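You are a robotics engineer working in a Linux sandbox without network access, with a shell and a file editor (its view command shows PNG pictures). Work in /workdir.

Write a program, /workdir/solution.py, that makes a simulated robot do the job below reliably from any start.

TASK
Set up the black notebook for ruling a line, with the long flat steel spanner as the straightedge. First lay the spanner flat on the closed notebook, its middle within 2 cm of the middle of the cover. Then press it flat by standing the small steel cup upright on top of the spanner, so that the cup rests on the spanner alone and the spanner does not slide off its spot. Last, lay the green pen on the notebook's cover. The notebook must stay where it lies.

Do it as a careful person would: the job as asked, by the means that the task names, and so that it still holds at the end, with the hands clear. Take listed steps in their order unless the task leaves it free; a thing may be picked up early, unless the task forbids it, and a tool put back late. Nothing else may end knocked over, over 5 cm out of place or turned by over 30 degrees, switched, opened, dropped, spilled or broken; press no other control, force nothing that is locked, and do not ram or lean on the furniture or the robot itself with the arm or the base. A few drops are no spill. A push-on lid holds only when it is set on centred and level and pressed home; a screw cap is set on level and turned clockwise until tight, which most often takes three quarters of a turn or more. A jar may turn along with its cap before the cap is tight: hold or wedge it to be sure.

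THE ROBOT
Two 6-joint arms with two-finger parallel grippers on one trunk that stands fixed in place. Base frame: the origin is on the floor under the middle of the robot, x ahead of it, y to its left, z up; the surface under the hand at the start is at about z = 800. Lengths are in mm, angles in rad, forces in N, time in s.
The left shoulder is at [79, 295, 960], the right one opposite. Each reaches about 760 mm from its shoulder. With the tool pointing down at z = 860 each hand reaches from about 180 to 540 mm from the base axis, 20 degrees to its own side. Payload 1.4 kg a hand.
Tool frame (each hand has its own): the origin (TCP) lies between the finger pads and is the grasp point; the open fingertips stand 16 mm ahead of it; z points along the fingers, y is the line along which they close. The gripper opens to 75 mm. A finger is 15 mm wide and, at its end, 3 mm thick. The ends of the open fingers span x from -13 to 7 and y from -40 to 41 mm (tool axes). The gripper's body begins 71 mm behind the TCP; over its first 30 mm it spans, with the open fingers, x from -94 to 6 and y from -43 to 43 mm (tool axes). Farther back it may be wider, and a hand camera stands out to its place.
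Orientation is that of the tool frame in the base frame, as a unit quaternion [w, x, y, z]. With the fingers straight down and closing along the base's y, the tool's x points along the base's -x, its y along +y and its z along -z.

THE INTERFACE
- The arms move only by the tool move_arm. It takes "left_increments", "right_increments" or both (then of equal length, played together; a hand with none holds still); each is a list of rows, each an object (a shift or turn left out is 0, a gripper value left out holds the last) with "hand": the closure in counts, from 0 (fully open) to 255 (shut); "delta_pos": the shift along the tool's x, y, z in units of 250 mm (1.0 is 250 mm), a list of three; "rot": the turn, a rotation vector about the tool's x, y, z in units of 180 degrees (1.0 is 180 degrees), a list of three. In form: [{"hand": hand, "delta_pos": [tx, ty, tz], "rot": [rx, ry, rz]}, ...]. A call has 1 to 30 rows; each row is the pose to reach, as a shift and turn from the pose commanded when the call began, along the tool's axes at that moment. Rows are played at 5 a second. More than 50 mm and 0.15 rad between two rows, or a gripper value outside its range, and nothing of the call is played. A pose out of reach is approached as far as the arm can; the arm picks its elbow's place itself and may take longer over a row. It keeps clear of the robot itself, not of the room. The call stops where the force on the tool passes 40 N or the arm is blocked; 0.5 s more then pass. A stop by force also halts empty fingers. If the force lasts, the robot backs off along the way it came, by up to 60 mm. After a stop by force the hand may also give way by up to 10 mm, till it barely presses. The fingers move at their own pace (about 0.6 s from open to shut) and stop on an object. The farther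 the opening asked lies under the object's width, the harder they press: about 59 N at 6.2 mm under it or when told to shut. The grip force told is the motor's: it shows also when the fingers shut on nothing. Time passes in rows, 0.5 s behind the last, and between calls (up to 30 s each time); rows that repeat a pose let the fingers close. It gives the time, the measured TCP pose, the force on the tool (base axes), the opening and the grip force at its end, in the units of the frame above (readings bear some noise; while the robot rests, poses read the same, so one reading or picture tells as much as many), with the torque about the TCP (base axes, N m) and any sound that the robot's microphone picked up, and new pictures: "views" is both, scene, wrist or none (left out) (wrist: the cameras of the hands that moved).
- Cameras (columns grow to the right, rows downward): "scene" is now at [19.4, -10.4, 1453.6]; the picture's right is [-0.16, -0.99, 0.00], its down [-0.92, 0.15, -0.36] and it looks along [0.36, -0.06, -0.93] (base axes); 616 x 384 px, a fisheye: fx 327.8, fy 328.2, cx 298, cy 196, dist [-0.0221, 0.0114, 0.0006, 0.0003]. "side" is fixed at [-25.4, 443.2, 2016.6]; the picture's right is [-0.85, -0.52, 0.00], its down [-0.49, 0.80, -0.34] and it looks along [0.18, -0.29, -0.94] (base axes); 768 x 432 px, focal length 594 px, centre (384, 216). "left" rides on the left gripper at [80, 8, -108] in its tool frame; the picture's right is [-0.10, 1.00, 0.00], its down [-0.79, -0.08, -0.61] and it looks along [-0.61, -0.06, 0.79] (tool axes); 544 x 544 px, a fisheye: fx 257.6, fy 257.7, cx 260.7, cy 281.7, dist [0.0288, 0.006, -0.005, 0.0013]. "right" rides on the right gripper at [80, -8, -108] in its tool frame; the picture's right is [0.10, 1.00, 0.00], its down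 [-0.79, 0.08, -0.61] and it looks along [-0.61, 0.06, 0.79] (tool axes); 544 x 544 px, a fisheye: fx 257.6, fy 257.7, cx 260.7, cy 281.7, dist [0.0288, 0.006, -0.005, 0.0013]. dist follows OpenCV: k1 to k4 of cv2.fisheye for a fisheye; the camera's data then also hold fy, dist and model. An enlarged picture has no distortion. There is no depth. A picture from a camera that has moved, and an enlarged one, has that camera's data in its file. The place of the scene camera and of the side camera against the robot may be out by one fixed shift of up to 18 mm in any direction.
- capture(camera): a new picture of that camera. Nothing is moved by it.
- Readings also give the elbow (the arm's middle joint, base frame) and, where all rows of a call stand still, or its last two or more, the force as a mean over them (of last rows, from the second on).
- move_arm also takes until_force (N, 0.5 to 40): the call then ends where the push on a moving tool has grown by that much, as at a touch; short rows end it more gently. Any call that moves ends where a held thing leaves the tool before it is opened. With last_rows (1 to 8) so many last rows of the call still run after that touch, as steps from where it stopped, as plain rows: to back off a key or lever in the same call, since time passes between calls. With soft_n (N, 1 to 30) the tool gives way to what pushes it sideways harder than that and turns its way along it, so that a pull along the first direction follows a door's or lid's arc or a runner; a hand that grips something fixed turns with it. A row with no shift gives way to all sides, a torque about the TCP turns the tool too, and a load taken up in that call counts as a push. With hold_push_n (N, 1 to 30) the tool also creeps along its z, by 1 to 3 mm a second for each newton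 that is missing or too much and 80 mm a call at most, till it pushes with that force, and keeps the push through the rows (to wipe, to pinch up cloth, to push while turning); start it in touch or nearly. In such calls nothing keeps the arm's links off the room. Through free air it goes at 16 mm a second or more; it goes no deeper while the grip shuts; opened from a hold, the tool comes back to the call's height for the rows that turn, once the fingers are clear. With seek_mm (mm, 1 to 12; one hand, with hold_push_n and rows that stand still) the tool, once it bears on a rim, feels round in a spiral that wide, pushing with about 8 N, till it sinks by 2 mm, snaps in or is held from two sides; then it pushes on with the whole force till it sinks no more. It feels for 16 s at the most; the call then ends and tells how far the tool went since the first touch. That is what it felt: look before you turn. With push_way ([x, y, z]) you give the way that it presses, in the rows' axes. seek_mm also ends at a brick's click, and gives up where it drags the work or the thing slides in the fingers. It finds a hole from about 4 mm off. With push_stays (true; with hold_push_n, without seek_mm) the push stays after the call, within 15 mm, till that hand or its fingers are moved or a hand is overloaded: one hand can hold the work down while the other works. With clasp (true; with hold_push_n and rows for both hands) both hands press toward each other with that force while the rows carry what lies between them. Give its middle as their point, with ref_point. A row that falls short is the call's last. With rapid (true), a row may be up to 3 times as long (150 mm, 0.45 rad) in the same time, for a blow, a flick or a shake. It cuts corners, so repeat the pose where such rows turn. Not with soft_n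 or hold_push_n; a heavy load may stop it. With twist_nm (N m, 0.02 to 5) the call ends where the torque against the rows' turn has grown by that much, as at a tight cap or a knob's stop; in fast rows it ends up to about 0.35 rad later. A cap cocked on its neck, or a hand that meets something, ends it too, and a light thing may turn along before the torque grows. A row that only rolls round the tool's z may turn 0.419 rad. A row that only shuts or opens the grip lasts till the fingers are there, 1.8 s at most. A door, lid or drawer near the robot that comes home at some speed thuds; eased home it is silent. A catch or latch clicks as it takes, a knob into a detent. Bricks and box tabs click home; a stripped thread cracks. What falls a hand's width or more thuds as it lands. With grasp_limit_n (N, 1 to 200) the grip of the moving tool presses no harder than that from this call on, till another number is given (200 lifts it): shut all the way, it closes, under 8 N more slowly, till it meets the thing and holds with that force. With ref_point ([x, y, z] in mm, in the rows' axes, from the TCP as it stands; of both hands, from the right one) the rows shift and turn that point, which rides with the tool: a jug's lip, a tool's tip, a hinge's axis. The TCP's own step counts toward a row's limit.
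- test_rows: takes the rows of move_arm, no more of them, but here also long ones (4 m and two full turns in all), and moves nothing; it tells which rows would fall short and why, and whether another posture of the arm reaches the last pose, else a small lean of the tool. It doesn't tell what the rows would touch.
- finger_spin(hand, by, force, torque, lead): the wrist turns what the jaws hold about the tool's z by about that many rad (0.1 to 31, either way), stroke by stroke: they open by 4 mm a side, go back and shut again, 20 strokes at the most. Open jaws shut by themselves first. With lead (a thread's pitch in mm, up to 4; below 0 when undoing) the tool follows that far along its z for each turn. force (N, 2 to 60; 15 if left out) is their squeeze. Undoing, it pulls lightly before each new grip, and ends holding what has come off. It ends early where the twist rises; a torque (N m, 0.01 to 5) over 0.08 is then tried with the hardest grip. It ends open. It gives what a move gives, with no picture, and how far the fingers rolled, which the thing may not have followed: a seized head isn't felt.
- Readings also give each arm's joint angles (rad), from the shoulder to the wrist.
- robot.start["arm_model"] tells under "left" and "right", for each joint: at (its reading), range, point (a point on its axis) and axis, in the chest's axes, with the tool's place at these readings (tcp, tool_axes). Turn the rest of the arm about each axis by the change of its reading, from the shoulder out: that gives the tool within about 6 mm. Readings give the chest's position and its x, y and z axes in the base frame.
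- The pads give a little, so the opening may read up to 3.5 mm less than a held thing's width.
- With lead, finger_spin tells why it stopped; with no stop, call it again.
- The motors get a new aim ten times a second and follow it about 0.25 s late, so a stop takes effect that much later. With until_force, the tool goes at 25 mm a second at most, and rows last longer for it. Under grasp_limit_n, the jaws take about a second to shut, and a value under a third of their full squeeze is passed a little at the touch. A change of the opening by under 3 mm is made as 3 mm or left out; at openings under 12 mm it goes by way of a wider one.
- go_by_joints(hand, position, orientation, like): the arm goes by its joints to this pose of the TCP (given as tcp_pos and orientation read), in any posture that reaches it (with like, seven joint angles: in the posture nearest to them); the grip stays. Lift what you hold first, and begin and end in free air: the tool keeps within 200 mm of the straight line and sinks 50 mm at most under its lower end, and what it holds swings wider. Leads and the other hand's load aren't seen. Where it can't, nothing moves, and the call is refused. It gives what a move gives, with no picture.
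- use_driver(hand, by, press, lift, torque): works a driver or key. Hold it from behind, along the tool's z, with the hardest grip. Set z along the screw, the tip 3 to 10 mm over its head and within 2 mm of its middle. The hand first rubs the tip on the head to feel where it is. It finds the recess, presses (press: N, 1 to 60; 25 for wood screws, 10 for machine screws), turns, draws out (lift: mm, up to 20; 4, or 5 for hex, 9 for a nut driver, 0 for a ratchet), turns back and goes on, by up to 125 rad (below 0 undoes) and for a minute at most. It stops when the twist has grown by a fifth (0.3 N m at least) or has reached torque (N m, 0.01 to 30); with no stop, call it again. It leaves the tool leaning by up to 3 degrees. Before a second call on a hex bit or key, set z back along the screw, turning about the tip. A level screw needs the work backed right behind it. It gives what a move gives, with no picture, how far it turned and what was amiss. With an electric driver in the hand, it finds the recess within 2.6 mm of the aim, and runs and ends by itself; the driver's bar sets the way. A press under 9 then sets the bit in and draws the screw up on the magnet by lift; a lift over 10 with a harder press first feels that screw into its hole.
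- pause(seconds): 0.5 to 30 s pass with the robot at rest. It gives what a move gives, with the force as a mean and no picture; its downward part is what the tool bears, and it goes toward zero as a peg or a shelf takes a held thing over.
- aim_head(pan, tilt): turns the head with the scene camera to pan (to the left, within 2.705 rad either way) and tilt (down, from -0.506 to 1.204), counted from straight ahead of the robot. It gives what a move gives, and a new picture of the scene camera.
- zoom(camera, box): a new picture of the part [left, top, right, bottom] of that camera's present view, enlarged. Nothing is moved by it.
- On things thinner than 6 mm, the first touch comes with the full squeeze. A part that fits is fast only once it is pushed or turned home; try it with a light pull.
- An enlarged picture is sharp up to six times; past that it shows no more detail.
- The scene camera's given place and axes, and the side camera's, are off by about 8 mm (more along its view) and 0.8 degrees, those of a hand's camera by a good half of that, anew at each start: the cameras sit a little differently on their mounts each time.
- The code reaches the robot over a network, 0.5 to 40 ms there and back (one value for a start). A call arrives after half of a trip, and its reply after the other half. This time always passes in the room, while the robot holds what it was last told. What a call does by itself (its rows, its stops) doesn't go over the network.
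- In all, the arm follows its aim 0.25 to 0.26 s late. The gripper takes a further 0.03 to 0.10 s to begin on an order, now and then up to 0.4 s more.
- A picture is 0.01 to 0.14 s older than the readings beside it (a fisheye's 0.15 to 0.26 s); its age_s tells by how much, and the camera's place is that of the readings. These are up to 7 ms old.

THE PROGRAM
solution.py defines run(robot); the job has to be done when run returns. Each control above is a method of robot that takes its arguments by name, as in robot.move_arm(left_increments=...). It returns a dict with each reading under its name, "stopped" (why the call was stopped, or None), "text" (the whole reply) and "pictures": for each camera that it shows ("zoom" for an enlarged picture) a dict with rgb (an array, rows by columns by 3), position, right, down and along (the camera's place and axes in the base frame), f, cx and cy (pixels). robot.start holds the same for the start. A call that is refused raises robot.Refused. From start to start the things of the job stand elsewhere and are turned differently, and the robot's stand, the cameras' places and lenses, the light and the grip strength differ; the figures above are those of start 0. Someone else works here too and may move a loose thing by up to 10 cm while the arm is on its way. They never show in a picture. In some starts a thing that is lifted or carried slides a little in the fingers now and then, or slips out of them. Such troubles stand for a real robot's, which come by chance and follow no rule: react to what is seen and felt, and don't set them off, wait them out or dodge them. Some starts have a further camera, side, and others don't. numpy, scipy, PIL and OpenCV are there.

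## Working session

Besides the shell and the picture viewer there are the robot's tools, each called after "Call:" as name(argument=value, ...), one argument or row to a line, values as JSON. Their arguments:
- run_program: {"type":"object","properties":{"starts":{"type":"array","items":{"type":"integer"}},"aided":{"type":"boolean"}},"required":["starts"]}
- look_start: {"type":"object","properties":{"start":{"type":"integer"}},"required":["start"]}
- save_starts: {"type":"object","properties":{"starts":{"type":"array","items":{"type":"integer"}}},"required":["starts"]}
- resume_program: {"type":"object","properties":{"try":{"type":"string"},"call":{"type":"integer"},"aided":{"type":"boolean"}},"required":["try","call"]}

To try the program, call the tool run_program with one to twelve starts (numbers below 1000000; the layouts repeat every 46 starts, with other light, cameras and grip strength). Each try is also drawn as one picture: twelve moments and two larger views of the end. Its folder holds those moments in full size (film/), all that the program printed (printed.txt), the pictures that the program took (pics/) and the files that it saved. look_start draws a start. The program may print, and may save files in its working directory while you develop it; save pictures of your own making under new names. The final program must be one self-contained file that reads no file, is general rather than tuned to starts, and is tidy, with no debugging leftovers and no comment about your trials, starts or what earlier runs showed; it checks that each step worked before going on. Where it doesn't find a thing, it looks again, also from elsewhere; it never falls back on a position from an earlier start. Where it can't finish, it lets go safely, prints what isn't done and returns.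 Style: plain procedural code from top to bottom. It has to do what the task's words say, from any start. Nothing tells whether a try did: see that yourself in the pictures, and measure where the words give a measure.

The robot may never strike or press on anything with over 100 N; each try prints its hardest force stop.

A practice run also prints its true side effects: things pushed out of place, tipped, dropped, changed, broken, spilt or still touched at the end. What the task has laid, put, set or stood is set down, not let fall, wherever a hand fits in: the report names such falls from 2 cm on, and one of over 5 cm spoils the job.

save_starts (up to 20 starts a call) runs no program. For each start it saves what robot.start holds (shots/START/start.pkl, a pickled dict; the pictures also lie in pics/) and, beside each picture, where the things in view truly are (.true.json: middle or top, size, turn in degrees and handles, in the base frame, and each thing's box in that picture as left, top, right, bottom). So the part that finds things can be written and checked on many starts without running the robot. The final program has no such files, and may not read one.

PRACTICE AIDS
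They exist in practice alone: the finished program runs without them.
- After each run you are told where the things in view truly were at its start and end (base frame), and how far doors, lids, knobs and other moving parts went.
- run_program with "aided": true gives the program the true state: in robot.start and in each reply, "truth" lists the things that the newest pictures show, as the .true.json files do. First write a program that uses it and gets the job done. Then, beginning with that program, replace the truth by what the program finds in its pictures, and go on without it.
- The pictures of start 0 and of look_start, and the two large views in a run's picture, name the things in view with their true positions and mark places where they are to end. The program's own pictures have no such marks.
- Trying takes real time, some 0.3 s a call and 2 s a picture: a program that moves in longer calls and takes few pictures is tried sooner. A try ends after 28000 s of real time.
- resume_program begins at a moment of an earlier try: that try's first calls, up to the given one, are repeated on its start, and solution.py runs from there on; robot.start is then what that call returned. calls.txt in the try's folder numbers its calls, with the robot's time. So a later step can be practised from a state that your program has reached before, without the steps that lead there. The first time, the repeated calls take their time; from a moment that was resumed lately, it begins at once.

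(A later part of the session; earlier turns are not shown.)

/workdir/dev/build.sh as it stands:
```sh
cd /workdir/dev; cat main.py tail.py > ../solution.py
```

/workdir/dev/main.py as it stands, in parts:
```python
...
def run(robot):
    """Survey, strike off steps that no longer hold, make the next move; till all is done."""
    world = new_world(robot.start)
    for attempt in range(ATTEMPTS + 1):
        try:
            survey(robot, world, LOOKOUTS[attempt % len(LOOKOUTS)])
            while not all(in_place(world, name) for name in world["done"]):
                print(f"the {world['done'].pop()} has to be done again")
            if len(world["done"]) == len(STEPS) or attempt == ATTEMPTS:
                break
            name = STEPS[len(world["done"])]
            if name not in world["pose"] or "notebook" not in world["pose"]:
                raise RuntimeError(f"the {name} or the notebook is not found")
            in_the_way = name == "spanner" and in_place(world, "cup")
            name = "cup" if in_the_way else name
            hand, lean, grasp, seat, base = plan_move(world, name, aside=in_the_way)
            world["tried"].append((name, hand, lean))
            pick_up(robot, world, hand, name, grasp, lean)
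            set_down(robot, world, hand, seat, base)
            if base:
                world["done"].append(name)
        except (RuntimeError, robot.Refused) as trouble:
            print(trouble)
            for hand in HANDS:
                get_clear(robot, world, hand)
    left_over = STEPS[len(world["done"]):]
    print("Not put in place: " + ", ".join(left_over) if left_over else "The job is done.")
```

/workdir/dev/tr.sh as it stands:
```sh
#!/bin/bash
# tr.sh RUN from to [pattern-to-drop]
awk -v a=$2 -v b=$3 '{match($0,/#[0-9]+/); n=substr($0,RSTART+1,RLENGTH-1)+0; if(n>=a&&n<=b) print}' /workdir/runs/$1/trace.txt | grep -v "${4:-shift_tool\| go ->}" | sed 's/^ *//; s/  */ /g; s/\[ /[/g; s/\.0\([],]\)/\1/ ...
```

Call:
run_program(
  starts=[76,83,84,86,87,88,89,91],
  aided=true,
)

```text
start 76: the program ran to its end; ended at 267 s after 280 calls; force stops 0; side effects: none; picture: runs/015_start76/film.png
truly, at the start (base frame, mm): spanner middle [343.0, -30.0, 804.0], turned 0.0 degrees; log book middle [349.0, 238.0, 806.0], turned 86.0 degrees; steel sample cup middle [435.0, 87.0, 820.0], turned -150.0 degrees; pen middle [335.0, -276.0, 805.0], turned 153.0 degrees; jar lid middle [540.0, 125.0, 859.0], turned -90.0 degrees; jar lid middle [540.0, 210.0, 859.0], turned -90.0 degrees; limestone jar middle [540.0, 125.0, 831.0], turned -90.0 degrees; iron ore jar middle [540.0, 210.0, 831.0], turned -90.0 degrees; vial cap middle [526.0, 302.0, 865.0], turned -90.0 degrees; sponge middle [555.0, -50.0, 816.0]; rejected sample vial middle [526.0, 302.0, 835.0], turned -90.0 degrees; vial cap middle [526.0, 344.0, 865.0], turned -90.0 degrees; dosed sample vial middle [526.0, 344.0, 835.0], turned -90.0 degrees; sample spoon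 middle [575.0, 35.0, 807.0], turned 0.0 degrees; cup drawer middle [437.0, 144.0, 662.0], slid to 0.0 (shut 0.0, open 400.0); vial cap middle [526.0, 386.0, 865.0], turned -90.0 degrees
truly, at the end (base frame, mm): spanner middle [348.0, 234.0, 817.0], turned -3.0 degrees; log book middle [349.0, 238.0, 806.0], turned 86.0 degrees; steel sample cup middle [349.0, 232.0, 839.0], turned -150.0 degrees; pen middle [373.0, 293.0, 818.0], turned 177.0 degrees; vial cap middle [526.0, 428.0, 865.0], turned -90.0 degrees; vial cap middle [526.0, 386.0, 865.0], turned -90.0 degrees; sample vial middle [526.0, 428.0, 835.0], turned -90.0 degrees; vial cap middle [526.0, 344.0, 865.0], turned -90.0 degrees; sample vial middle [526.0, 386.0, 835.0], turned -90.0 degrees; dosed sample vial middle [526.0, 344.0, 835.0], turned -90.0 degrees; vial cap middle [526.0, 302.0, 865.0], turned -90.0 degrees; blank vial middle [568.0, 428.0, 835.0], turned -90.0 degrees; rear mixer button middle [579.0, 526.0, 856.0], slid to -0.0 (shut 0.0, open 4.0); small vial rack middle [547.0, 365.0, 821.0], turned -90.0 degrees; rejected sample vial middle [526.0, 302.0, 835.0], turned -90.0 degrees; blank vial middle [568.0, 386.0, 835.0], turned -90.0 degrees
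truly, parts that move: cup drawer slides from 0 (shut) to 400 (open) mm: 0 at the start, 0 to 0 on the way, 0 at the end; rear mixer button slides from 0 (shut) to 4 (open) mm: -0 at the start, -0 to -0 on the way, -0 at the end; bench scale tare button slides from 0 (shut) to 2 (open) mm: -0 at the start, -0 to -0 on the way, -0 at the end; oven switch turns from 0 (shut) to 60 (open) degrees: 0 at the start, 0 to 0 on the way, 0 at the end; oven door turns from 0 (shut) to 110 (open) degrees: 0 at the start, 0 to 0 on the way, 0 at the end; grams dial turns from 0 (shut) to 100 (open) degrees: 0 at the start, 0 to 0 on the way, 0 at the end; record drawer slides from 0 (shut) to 400 (open) mm: 0 at the start, 0 to 0 on the way, 0 at the end; front mixer button slides from 0 (shut) to 4 (open) mm: -0 at the start, -0 to -0 on the way, -0 at the end
the spanner has been moved
The job is done.

start 83: the program ran to its end; ended at 252 s after 273 calls; force stops 0; side effects: none; picture: runs/015_start83/film.png
truly, at the start (base frame, mm): spanner middle [429.0, -79.0, 804.0], turned 0.0 degrees; log book middle [424.0, 122.0, 806.0], turned 75.0 degrees; steel sample cup middle [553.0, -21.0, 820.0], turned 170.0 degrees; pen middle [508.0, -296.0, 805.0], turned 45.0 degrees; cup drawer middle [487.0, 44.0, 662.0], slid to 0.0 (shut 0.0, open 400.0); jar lid middle [695.0, 25.0, 859.0], turned -90.0 degrees
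truly, at the end (base frame, mm): spanner middle [423.0, 119.0, 817.0], turned -14.0 degrees; log book middle [424.0, 122.0, 806.0], turned 75.0 degrees; steel sample cup middle [422.0, 118.0, 839.0], turned 159.0 degrees; pen middle [415.0, 181.0, 817.0], turned -14.0 degrees; front mixer button middle [629.0, 474.0, 856.0], slid to -0.0 (shut 0.0, open 4.0); dose button middle [629.0, 522.0, 856.0], slid to -0.0 (shut 0.0, open 4.0); rear mixer button middle [629.0, 426.0, 856.0], slid to -0.0 (shut 0.0, open 4.0); vial drawer middle [487.0, 546.0, 662.0], slid to 0.0 (shut 0.0, open 400.0); grams dial middle [629.0, 578.0, 860.0], turned to 0.0 degrees (shut 0.0, open 100.0); doser dial middle [629.0, 642.0, 860.0], turned to 0.0 degrees (shut 0.0, open 135.0)
truly, parts that move: cup drawer slides from 0 (shut) to 400 (open) mm: 0 at the start, 0 to 0 on the way, 0 at the end; front mixer button slides from 0 (shut) to 4 (open) mm: -0 at the start, -0 to -0 on the way, -0 at the end; dose button slides from 0 (shut) to 4 (open) mm: -0 at the start, -0 to -0 on the way, -0 at the end; rear mixer button slides from 0 (shut) to 4 (open) mm: -0 at the start, -0 to -0 on the way, -0 at the end; grams dial turns from 0 (shut) to 100 (open) degrees: 0 at the start, 0 to 0 on the way, 0 at the end; vial drawer slides from 0 (shut) to 400 (open) mm: 0 at the start, 0 to 0 on the way, 0 at the end; doser dial turns from 0 (shut) to 135 (open) degrees: 0 at the start, 0 to 0 on the way, 0 at the end; record drawer slides from 0 (shut) to 400 (open) mm: 0 at the start, 0 to 0 on the way, 0 at the end
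The job is done.

start 84: the program ran to its end; ended at 251 s after 275 calls; force stops 0; side effects: none; picture: runs/015_start84/film.png
truly, at the start (base frame, mm): spanner middle [413.0, -67.0, 804.0], turned 0.0 degrees; log book middle [403.0, 229.0, 806.0], turned -34.0 degrees; steel sample cup middle [549.0, 22.0, 820.0], turned 78.0 degrees; pen middle [456.0, -186.0, 805.0], turned 66.0 degrees; cup drawer middle [487.0, 144.0, 662.0], slid to 0.0 (shut 0.0, open 400.0)
truly, at the end (base frame, mm): spanner middle [407.0, 228.0, 817.0], turned 57.0 degrees; log book middle [403.0, 229.0, 806.0], turned -34.0 degrees; steel sample cup middle [410.0, 226.0, 839.0], turned -175.0 degrees; pen middle [346.0, 236.0, 819.0], turned 56.0 degrees; vial drawer middle [487.0, 646.0, 662.0], slid to 0.0 (shut 0.0, open 400.0); vial cap middle [677.0, 428.0, 865.0], turned -90.0 degrees; grams dial middle [629.0, 678.0, 860.0], turned to 0.0 degrees (shut 0.0, open 100.0)
truly, parts that move: cup drawer slides from 0 (shut) to 400 (open) mm: 0 at the start, 0 to 0 on the way, 0 at the end; rear mixer button slides from 0 (shut) to 4 (open) mm: -0 at the start, -0 to -0 on the way, -0 at the end; front mixer button slides from 0 (shut) to 4 (open) mm: -0 at the start, -0 to -0 on the way, -0 at the end; dose button slides from 0 (shut) to 4 (open) mm: -0 at the start, -0 to -0 on the way, -0 at the end; vial drawer slides from 0 (shut) to 400 (open) mm: 0 at the start, 0 to 0 on the way, 0 at the end; record drawer slides from 0 (shut) to 400 (open) mm: 0 at the start, 0 to 0 on the way, 0 at the end; bench scale tare button slides from 0 (shut) to 2 (open) mm: -0 at the start, -0 to -0 on the way, -0 at the end; grams dial turns from 0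 (shut) to 100 (open) degrees: 0 at the start, 0 to 0 on the way, 0 at the end
The job is done.

start 86: the program ran to its end; ended at 198 s after 209 calls; force stops 0; side effects: none; picture: runs/015_start86/film.png
truly, at the start (base frame, mm): spanner middle [285.0, -165.0, 804.0], turned 0.0 degrees; log book middle [302.0, 188.0, 806.0], turned -71.0 degrees; steel sample cup middle [373.0, 2.0, 820.0], turned 87.0 degrees; pen middle [305.0, -264.0, 805.0], turned -99.0 degrees; jar lid middle [478.0, 75.0, 859.0], turned -90.0 degrees; limestone jar middle [478.0, 75.0, 831.0], turned -90.0 degrees; jar lid middle [478.0, 160.0, 859.0], turned -90.0 degrees; sponge middle [493.0, -100.0, 816.0]; iron ore jar middle [478.0, 160.0, 831.0], turned -90.0 degrees; vial cap middle [464.0, 252.0, 865.0], turned -90.0 degrees; rejected sample vial middle [464.0, 252.0, 835.0], turned -90.0 degrees; sample spoon middle [513.0, -15.0, 807.0], turned 0.0 degrees; vial cap middle [464.0, 294.0, 865.0], turned -90.0 degrees; dosed sample vial middle [464.0, 294.0, 835.0], turned -90.0 degrees; cup drawer middle [387.0, 94.0, 662.0], slid to 0.0 (shut 0.0, open 400.0); oven door middle [636.0, -321.0, 1144.0], turned to 0.0 degrees (shut 0.0, open 110.0)
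truly, at the end (base frame, mm): spanner middle [304.0, 183.0, 817.0], turned 20.0 degrees; log book middle [302.0, 188.0, 806.0], turned -71.0 degrees; steel sample cup middle [306.0, 182.0, 839.0], turned 104.0 degrees; pen middle [288.0, 123.0, 818.0], turned -160.0 degrees; vial cap middle [464.0, 378.0, 865.0], turned -90.0 degrees; sample vial middle [464.0, 378.0, 835.0], turned -90.0 degrees; vial cap middle [464.0, 336.0, 865.0], turned -90.0 degrees; sample vial middle [464.0, 336.0, 835.0], turned -90.0 degrees; rear mixer button middle [529.0, 476.0, 856.0], slid to -0.0 (shut 0.0, open 4.0); vial cap middle [464.0, 294.0, 865.0], turned -90.0 degrees; front mixer button middle [529.0, 524.0, 856.0], slid to -0.0 (shut 0.0, open 4.0); blank vial middle [506.0, 378.0, 835.0], turned -90.0 degrees; dose button middle [529.0, 572.0, 856.0], slid to -0.0 (shut 0.0, open 4.0); dosed sample vial middle [464.0, 294.0, 835.0], turned -90.0 degrees; small vial rack middle [485.0, 315.0, 821.0], turned -90.0 degrees; blank vial middle [506.0, 336.0, 835.0], turned -90.0 degrees
truly, parts that move: cup drawer slides from 0 (shut) to 400 (open) mm: 0 at the start, 0 to 0 on the way, 0 at the end; oven door turns from 0 (shut) to 110 (open) degrees: 0 at the start, 0 to 0 on the way, 0 at the end; rear mixer button slides from 0 (shut) to 4 (open) mm: -0 at the start, -0 to -0 on the way, -0 at the end; front mixer button slides from 0 (shut) to 4 (open) mm: -0 at the start, -0 to -0 on the way, -0 at the end; dose button slides from 0 (shut) to 4 (open) mm: -0 at the start, -0 to -0 on the way, -0 at the end; oven switch turns from 0 (shut) to 60 (open) degrees: 0 at the start, 0 to 0 on the way, 0 at the end; oven temperature dial turns from 0 (shut) to 270 (open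) degrees: 0 at the start, 0 to 0 on the way, 0 at the end; bench scale tare button slides from 0 (shut) to 2 (open) mm: -0 at the start, -0 to -0 on the way, -0 at the end
The job is done.

start 87: the program ran to its end; ended at 206 s after 216 calls; force stops 0; side effects: none; picture: runs/015_start87/film.png
truly, at the start (base frame, mm): spanner middle [351.0, -30.0, 804.0], turned 0.0 degrees; log book middle [381.0, 231.0, 806.0], turned -11.0 degrees; steel sample cup middle [430.0, 73.0, 820.0], turned -96.0 degrees; pen middle [446.0, -166.0, 805.0], turned 116.0 degrees; jar lid middle [549.0, 210.0, 859.0], turned -90.0 degrees; jar lid middle [549.0, 125.0, 859.0], turned -90.0 degrees; vial cap middle [535.0, 302.0, 865.0], turned -90.0 degrees; iron ore jar middle [549.0, 210.0, 831.0], turned -90.0 degrees; limestone jar middle [549.0, 125.0, 831.0], turned -90.0 degrees; rejected sample vial middle [535.0, 302.0, 835.0], turned -90.0 degrees; vial cap middle [535.0, 344.0, 865.0], turned -90.0 degrees; dosed sample vial middle [535.0, 344.0, 835.0], turned -90.0 degrees; sponge middle [564.0, -50.0, 816.0]; vial cap middle [535.0, 386.0, 865.0], turned -90.0 degrees; sample vial middle [535.0, 386.0, 835.0], turned -90.0 degrees; cup drawer middle [437.0, 144.0, 662.0], slid to 0.0 (shut 0.0, open 400.0)
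truly, at the end (base frame, mm): spanner middle [386.0, 230.0, 817.0], turned 79.0 degrees; log book middle [381.0, 231.0, 806.0], turned -11.0 degrees; steel sample cup middle [389.0, 232.0, 839.0], turned -19.0 degrees; pen middle [322.0, 207.0, 819.0], turned -100.0 degrees; vial cap middle [535.0, 428.0, 865.0], turned -90.0 degrees; vial cap middle [535.0, 386.0, 865.0], turned -90.0 degrees; vial cap middle [535.0, 344.0, 865.0], turned -90.0 degrees; dosed sample vial middle [535.0, 344.0, 835.0], turned -90.0 degrees; vial cap middle [535.0, 302.0, 865.0], turned -90.0 degrees; blank vial middle [577.0, 428.0, 835.0], turned -90.0 degrees; small vial rack middle [556.0, 365.0, 821.0], turned -90.0 degrees; rejected sample vial middle [535.0, 302.0, 835.0], turned -90.0 degrees; blank vial middle [577.0, 386.0, 835.0], turned -90.0 degrees; grams dial middle [579.0, 678.0, 860.0], turned to 0.0 degrees (shut 0.0, open 100.0); vial drawer middle [437.0, 646.0, 662.0], slid to 0.0 (shut 0.0, open 400.0); emergency stop button middle [660.0, 530.0, 874.0], slid to 0.0 (shut 0.0, open 8.0)
truly, parts that move: cup drawer slides from 0 (shut) to 400 (open) mm: 0 at the start, 0 to 0 on the way, 0 at the end; rear mixer button slides from 0 (shut) to 4 (open) mm: -0 at the start, -0 to -0 on the way, -0 at the end; front mixer button slides from 0 (shut) to 4 (open) mm: -0 at the start, -0 to -0 on the way, -0 at the end; bench scale tare button slides from 0 (shut) to 2 (open) mm: -0 at the start, -0 to -0 on the way, -0 at the end; record drawer slides from 0 (shut) to 400 (open) mm: 0 at the start, 0 to 0 on the way, 0 at the end; grams dial turns from 0 (shut) to 100 (open) degrees: 0 at the start, 0 to 0 on the way, 0 at the end; vial drawer slides from 0 (shut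) to 400 (open) mm: 0 at the start, 0 to 0 on the way, 0 at the end; emergency stop button slides from 0 (shut) to 8 (open) mm: 0 at the start, 0 to 0 on the way, 0 at the end
The job is done.

start 88: the program ran to its end; ended at 219 s after 228 calls; force stops 0; side effects: none; picture: runs/015_start88/film.png
truly, at the start (base frame, mm): spanner middle [367.0, -95.0, 804.0], turned 0.0 degrees; log book middle [375.0, 139.0, 806.0], turned 19.0 degrees; steel sample cup middle [436.0, -35.0, 820.0], turned 71.0 degrees; pen middle [512.0, -209.0, 805.0], turned -5.0 degrees; jar lid middle [535.0, 75.0, 859.0], turned -90.0 degrees; jar lid middle [535.0, 160.0, 859.0], turned -90.0 degrees; limestone jar middle [535.0, 75.0, 831.0], turned -90.0 degrees; sponge middle [550.0, -100.0, 816.0]; iron ore jar middle [535.0, 160.0, 831.0], turned -90.0 degrees; vial cap middle [521.0, 252.0, 865.0], turned -90.0 degrees; rejected sample vial middle [521.0, 252.0, 835.0], turned -90.0 degrees; vial cap middle [521.0, 294.0, 865.0], turned -90.0 degrees; dosed sample vial middle [521.0, 294.0, 835.0], turned -90.0 degrees; cup drawer middle [437.0, 94.0, 662.0], slid to 0.0 (shut 0.0, open 400.0); vial cap middle [521.0, 336.0, 865.0], turned -90.0 degrees; sample spoon middle [570.0, -15.0, 807.0], turned 0.0 degrees
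truly, at the end (base frame, mm): spanner middle [387.0, 139.0, 817.0], turned -69.0 degrees; log book middle [375.0, 139.0, 806.0], turned 19.0 degrees; steel sample cup middle [388.0, 137.0, 839.0], turned 37.0 degrees; pen middle [337.0, 99.0, 818.0], turned 109.0 degrees; vial cap middle [521.0, 378.0, 865.0], turned -90.0 degrees; vial cap middle [521.0, 336.0, 865.0], turned -90.0 degrees; sample vial middle [521.0, 378.0, 835.0], turned -90.0 degrees; vial cap middle [521.0, 294.0, 865.0], turned -90.0 degrees; dosed sample vial middle [521.0, 294.0, 835.0], turned -90.0 degrees; blank vial middle [563.0, 378.0, 835.0], turned -90.0 degrees; vial cap middle [521.0, 252.0, 865.0], turned -90.0 degrees; small vial rack middle [542.0, 315.0, 821.0], turned -90.0 degrees; blank vial middle [563.0, 336.0, 835.0], turned -90.0 degrees; rejected sample vial middle [521.0, 252.0, 835.0], turned -90.0 degrees; grams dial middle [579.0, 628.0, 860.0], turned to 0.0 degrees (shut 0.0, open 100.0); vial drawer middle [437.0, 596.0, 662.0], slid to 0.0 (shut 0.0, open 400.0)
truly, parts that move: cup drawer slides from 0 (shut) to 400 (open) mm: 0 at the start, 0 to 0 on the way, 0 at the end; rear mixer button slides from 0 (shut) to 4 (open) mm: -0 at the start, -0 to -0 on the way, -0 at the end; front mixer button slides from 0 (shut) to 4 (open) mm: -0 at the start, -0 to -0 on the way, -0 at the end; dose button slides from 0 (shut) to 4 (open) mm: -0 at the start, -0 to -0 on the way, -0 at the end; bench scale tare button slides from 0 (shut) to 2 (open) mm: -0 at the start, -0 to -0 on the way, -0 at the end; oven door turns from 0 (shut) to 110 (open) degrees: 0 at the start, 0 to 0 on the way, 0 at the end; grams dial turns from 0 (shut) to 100 (open) degrees: 0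 at the start, 0 to 0 on the way, 0 at the end; vial drawer slides from 0 (shut) to 400 (open) mm: 0 at the start, 0 to 0 on the way, 0 at the end
the pen has been moved
The job is done.

start 89: the program ran to its end; ended at 251 s after 265 calls; force stops 0; side effects: none; picture: runs/015_start89/film.png
truly, at the start (base frame, mm): spanner middle [326.0, -177.0, 804.0], turned 0.0 degrees; log book middle [413.0, 192.0, 806.0], turned -123.0 degrees; steel sample cup middle [463.0, -34.0, 820.0], turned -53.0 degrees; pen middle [503.0, -289.0, 805.0], turned -163.0 degrees; sponge middle [618.0, -100.0, 816.0]; jar lid middle [603.0, 75.0, 859.0], turned -90.0 degrees; limestone jar middle [603.0, 75.0, 831.0], turned -90.0 degrees; jar lid middle [603.0, 160.0, 859.0], turned -90.0 degrees; cup drawer middle [437.0, 94.0, 662.0], slid to 0.0 (shut 0.0, open 400.0); iron ore jar middle [603.0, 160.0, 831.0], turned -90.0 degrees; vial cap middle [589.0, 252.0, 865.0], turned -90.0 degrees; oven door middle [686.0, -321.0, 1144.0], turned to 0.0 degrees (shut 0.0, open 110.0); rejected sample vial middle [589.0, 252.0, 835.0], turned -90.0 degrees; vial cap middle [589.0, 294.0, 865.0], turned -90.0 degrees; sample spoon middle [638.0, -15.0, 807.0], turned 0.0 degrees; dosed sample vial middle [589.0, 294.0, 835.0], turned -90.0 degrees
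truly, at the end (base frame, mm): spanner middle [415.0, 199.0, 817.0], turned -32.0 degrees; log book middle [413.0, 192.0, 806.0], turned -122.0 degrees; steel sample cup middle [415.0, 198.0, 839.0], turned -85.0 degrees; pen middle [358.0, 165.0, 817.0], turned 147.0 degrees; vial cap middle [589.0, 378.0, 865.0], turned -90.0 degrees; grams dial middle [579.0, 628.0, 860.0], turned to 0.0 degrees (shut 0.0, open 100.0); vial cap middle [589.0, 336.0, 865.0], turned -90.0 degrees; sample vial middle [589.0, 378.0, 835.0], turned -90.0 degrees; sample vial middle [589.0, 336.0, 835.0], turned -90.0 degrees; vial cap middle [589.0, 294.0, 865.0], turned -90.0 degrees; vial drawer middle [437.0, 596.0, 662.0], slid to 0.0 (shut 0.0, open 400.0); doser dial middle [579.0, 692.0, 860.0], turned to 0.0 degrees (shut 0.0, open 135.0); dosed sample vial middle [589.0, 294.0, 835.0], turned -90.0 degrees; blank vial middle [631.0, 378.0, 835.0], turned -90.0 degrees; vial cap middle [589.0, 252.0, 865.0], turned -90.0 degrees; emergency stop button middle [660.0, 480.0, 874.0], slid to 0.0 (shut 0.0, open 8.0)
truly, parts that move: cup drawer slides from 0 (shut) to 400 (open) mm: 0 at the start, 0 to 0 on the way, 0 at the end; oven door turns from 0 (shut) to 110 (open) degrees: 0 at the start, 0 to 0 on the way, 0 at the end; rear mixer button slides from 0 (shut) to 4 (open) mm: -0 at the start, -0 to -0 on the way, -0 at the end; front mixer button slides from 0 (shut) to 4 (open) mm: -0 at the start, -0 to -0 on the way, -0 at the end; dose button slides from 0 (shut) to 4 (open) mm: -0 at the start, -0 to -0 on the way, -0 at the end; grams dial turns from 0 (shut) to 100 (open) degrees: 0 at the start, 0 to 0 on the way, 0 at the end; vial drawer slides from 0 (shut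) to 400 (open) mm: 0 at the start, 0 to 0 on the way, 0 at the end; doser dial turns from 0 (shut) to 135 (open) degrees: 0 at the start, 0 to 0 on the way, 0 at the end
The job is done.

start 91: the program ran to its end; ended at 198 s after 201 calls; force stops 0; side effects: none; picture: runs/015_start91/film.png
truly, at the start (base frame, mm): spanner middle [394.0, -44.0, 804.0], turned 0.0 degrees; log book middle [347.0, 127.0, 806.0], turned 179.0 degrees; steel sample cup middle [516.0, 47.0, 820.0], turned 118.0 degrees; pen middle [332.0, -133.0, 805.0], turned 167.0 degrees; cup drawer middle [437.0, 144.0, 662.0], slid to 0.0 (shut 0.0, open 400.0); jar lid middle [622.0, 125.0, 859.0], turned -90.0 degrees; limestone jar middle [622.0, 125.0, 831.0], turned -90.0 degrees; jar lid middle [622.0, 210.0, 859.0], turned -90.0 degrees; sponge middle [637.0, -50.0, 816.0]; iron ore jar middle [622.0, 210.0, 831.0], turned -90.0 degrees; oven door middle [686.0, -271.0, 1144.0], turned to 0.0 degrees (shut 0.0, open 110.0); vial cap middle [608.0, 302.0, 865.0], turned -90.0 degrees; rejected sample vial middle [608.0, 302.0, 835.0], turned -90.0 degrees; vial cap middle [608.0, 344.0, 865.0], turned -90.0 degrees
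truly, at the end (base frame, mm): spanner middle [352.0, 128.0, 817.0], turned -90.0 degrees; log book middle [347.0, 127.0, 806.0], turned 179.0 degrees; steel sample cup middle [353.0, 126.0, 839.0], turned 28.0 degrees; pen middle [289.0, 93.0, 818.0], turned -91.0 degrees; vial cap middle [608.0, 428.0, 865.0], turned -90.0 degrees; vial cap middle [608.0, 386.0, 865.0], turned -90.0 degrees; sample vial middle [608.0, 428.0, 835.0], turned -90.0 degrees; vial cap middle [608.0, 344.0, 865.0], turned -90.0 degrees; grams dial middle [579.0, 678.0, 860.0], turned to 0.0 degrees (shut 0.0, open 100.0); dosed sample vial middle [608.0, 344.0, 835.0], turned -90.0 degrees; vial cap middle [608.0, 302.0, 865.0], turned -90.0 degrees; vial drawer middle [437.0, 646.0, 662.0], slid to 0.0 (shut 0.0, open 400.0); rejected sample vial middle [608.0, 302.0, 835.0], turned -90.0 degrees; emergency stop button middle [660.0, 530.0, 874.0], slid to 0.0 (shut 0.0, open 8.0); small vial rack middle [629.0, 365.0, 821.0], turned -90.0 degrees; blank vial middle [650.0, 428.0, 835.0], turned -90.0 degrees
truly, parts that move: cup drawer slides from 0 (shut) to 400 (open) mm: 0 at the start, 0 to 0 on the way, 0 at the end; oven door turns from 0 (shut) to 110 (open) degrees: 0 at the start, 0 to 0 on the way, 0 at the end; rear mixer button slides from 0 (shut) to 4 (open) mm: -0 at the start, -0 to -0 on the way, -0 at the end; front mixer button slides from 0 (shut) to 4 (open) mm: -0 at the start, -0 to -0 on the way, -0 at the end; dose button slides from 0 (shut) to 4 (open) mm: -0 at the start, -0 to -0 on the way, -0 at the end; grams dial turns from 0 (shut) to 100 (open) degrees: 0 at the start, 0 to 0 on the way, 0 at the end; vial drawer slides from 0 (shut) to 400 (open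) mm: 0 at the start, 0 to 0 on the way, 0 at the end; bench scale tare button slides from 0 (shut) to 2 (open) mm: -0 at the start, -0 to -0 on the way, -0 at the end
The job is done.
```

```bash
cd /workdir/dev; ./tr.sh 015_start88 50 72 "sight.*\(cup\|pen\)" | cut -c1-130 | sed -n 4,22p; sh build.sh; cat >> ../solution.py <<'E'

ATTEMPTS=3
_s0=sight
def sight(w,v,n,reach,least): return n!='pen' and _s0(w,v,n,reach,least)
E
```

```text
#53 shift_tool -> . [-0.3 0.4 -3. ] at [391. 144.7 828.5] F[-1. 0.1 2.1]
#54 shift_tool -> . [-0. 0. -3.] at [391.5 144.7 828.4] F[0.3 -0.6 2.3]
#55 shift_tool -> . [0. 0. 7.2] at [391.3 144.5 828.9] F[-0.8 -1. -0.2]
#55 lower -> True floor -30 miss[3.2 -1.9 -0.7 -0.3 -0.6 0.3] F[-0.8 -1. -0.2] t=56.3
#56 find_grip -> True 0.99 pos[1.2 -0.5 13.4] up[-14.6 0. -55.4] w 12.6 err[5.2 4.5 -1.5] truth[387, 139, 817] tilt 1
#56 sight -> left notebook 0.74 [385.2 143.1 812.8 -0.1 0.2] err[6.9 3. 2.3] truth[375, 139, 806] yaw 19.0 tilt 0
#56 look -> held rel [-0.7 1.5 57.3 5.9 -4.7 3.4]
#56 release left
#57 set_fingers -> 20: 19.5 0.0N
#58 shift_tool -> . [0 0 6] at [388.3 145.4 829.6] F[1.6 -1. -2.1]
#59 set_fingers -> 34: 34.6 0.1N
#60 shift_tool -> . [3. -1.7 6. ] at [388.6 145. 835.6] F[3.3 -1.5 -2.6]
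#61 shift_tool -> . [2.2 -1.3 6. ] at [390.4 143.4 841.5] F[-1.5 0.3 -2.1]
#62 shift_tool -> . [1. -0.2 6. ] at [392.3 143.1 846.2] F[-0.1 -0.8 -2.5]
#63 go -> left [391.8 143.2 884.3] miss[-1. 0.3 0.6 -0. 0.2 -0. ] F[-2.9 0.3 -2.7] t=63.8
#63 survey t=63.8
#64 go -> left [250. 480. 1000.] miss[-1.6 -1. -0.3 -0.4 -1.4 -0.1] F[-3.6 -3.9 -3.7] t=67.3
#66 sight -> head notebook 0.94 [385.2 143. 812.8 -0.2 0.2] err[6.9 2.8 2.3] truth[375, 139, 806] yaw 19.0 tilt 0
#68 sight -> head spanner 0.99 [393. 142. 815.7 -0.6 -0.2] err[7.3 3.5 -1.3] truth[387, 139, 817] yaw -69.0 tilt 1
```

Call:
run_program(
  starts=[86],
  aided=true,
)

```text
start 86: the program ran to its end; ended at 198 s after 231 calls; force stops 0; side effects: none; picture: runs/016_start86/film.png
truly, at the start (base frame, mm): spanner middle [285.0, -165.0, 804.0], turned 0.0 degrees; log book middle [302.0, 188.0, 806.0], turned -71.0 degrees; steel sample cup middle [373.0, 2.0, 820.0], turned 87.0 degrees; pen middle [305.0, -264.0, 805.0], turned -99.0 degrees; jar lid middle [478.0, 75.0, 859.0], turned -90.0 degrees; limestone jar middle [478.0, 75.0, 831.0], turned -90.0 degrees; jar lid middle [478.0, 160.0, 859.0], turned -90.0 degrees; sponge middle [493.0, -100.0, 816.0]; iron ore jar middle [478.0, 160.0, 831.0], turned -90.0 degrees; vial cap middle [464.0, 252.0, 865.0], turned -90.0 degrees; rejected sample vial middle [464.0, 252.0, 835.0], turned -90.0 degrees; sample spoon middle [513.0, -15.0, 807.0], turned 0.0 degrees; vial cap middle [464.0, 294.0, 865.0], turned -90.0 degrees; dosed sample vial middle [464.0, 294.0, 835.0], turned -90.0 degrees; cup drawer middle [387.0, 94.0, 662.0], slid to 0.0 (shut 0.0, open 400.0); oven door middle [636.0, -321.0, 1144.0], turned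 to 0.0 degrees (shut 0.0, open 110.0)
truly, at the end (base frame, mm): spanner middle [303.0, 184.0, 817.0], turned 21.0 degrees; log book middle [302.0, 188.0, 806.0], turned -71.0 degrees; steel sample cup middle [305.0, 183.0, 839.0], turned 105.0 degrees; pen middle [305.0, -264.0, 805.0], turned -99.0 degrees; vial cap middle [464.0, 378.0, 865.0], turned -90.0 degrees; sample vial middle [464.0, 378.0, 835.0], turned -90.0 degrees; vial cap middle [464.0, 336.0, 865.0], turned -90.0 degrees; sample vial middle [464.0, 336.0, 835.0], turned -90.0 degrees; vial cap middle [464.0, 294.0, 865.0], turned -90.0 degrees; rear mixer button middle [529.0, 476.0, 856.0], slid to -0.0 (shut 0.0, open 4.0); front mixer button middle [529.0, 524.0, 856.0], slid to -0.0 (shut 0.0, open 4.0); blank vial middle [506.0, 378.0, 835.0], turned -90.0 degrees; dose button middle [529.0, 572.0, 856.0], slid to -0.0 (shut 0.0, open 4.0); dosed sample vial middle [464.0, 294.0, 835.0], turned -90.0 degrees; small vial rack middle [485.0, 315.0, 821.0], turned -90.0 degrees; blank vial middle [506.0, 336.0, 835.0], turned -90.0 degrees
truly, parts that move: cup drawer slides from 0 (shut) to 400 (open) mm: 0 at the start, 0 to 0 on the way, 0 at the end; oven door turns from 0 (shut) to 110 (open) degrees: 0 at the start, 0 to 0 on the way, 0 at the end; rear mixer button slides from 0 (shut) to 4 (open) mm: -0 at the start, -0 to -0 on the way, -0 at the end; front mixer button slides from 0 (shut) to 4 (open) mm: -0 at the start, -0 to -0 on the way, -0 at the end; dose button slides from 0 (shut) to 4 (open) mm: -0 at the start, -0 to -0 on the way, -0 at the end; bench scale tare button slides from 0 (shut) to 2 (open) mm: -0 at the start, -0 to -0 on the way, -0 at the end; oven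 switch turns from 0 (shut) to 60 (open) degrees: 0 at the start, 0 to 0 on the way, 0 at the end; oven temperature dial turns from 0 (shut) to 270 (open) degrees: 0 at the start, 0 to 0 on the way, 0 at the end
the pen or the notebook is not found
Not put in place: pen
```

```bash
cd /workdir/dev; python - <<'E'
s=open('main.py').read()
a='''            if name not in world["pose"] or "notebook" not in world["pose"]:
                raise RuntimeError(f"the {name} or the notebook is not found")
'''
b='''            for needed in ("notebook", name):
                if needed not in world["pose"]:
                    raise RuntimeError(f"the {needed} is not found")
'''
assert s.count(a)==1; open('main.py','w').write(s.replace(a,b))
E
cp main.py ../solution.py; cd ..; python -c "
import ast,re
s=open('solution.py').read(); t=ast.parse(s)
names=[n.name for n in t.body if isinstance(n,ast.FunctionDef)]+[n.targets[0].id for n in t.body if isinstance(n,ast.Assign)]
print('unused:',[n for n in names if len(re.findall(r'\b'+n+r'\b',s))<2], 'lines',s.count('\n'))"; grep -n "open(\|truth\|pickle\|^import\|^from" solution.py; md5sum solution.py
```

```text
unused: ['run'] lines 1144
8:import cv2
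9:import numpy as np
10:from scipy import linalg, ndimage
9041a46979fe90df03d20f486d7d4604  solution.py
```

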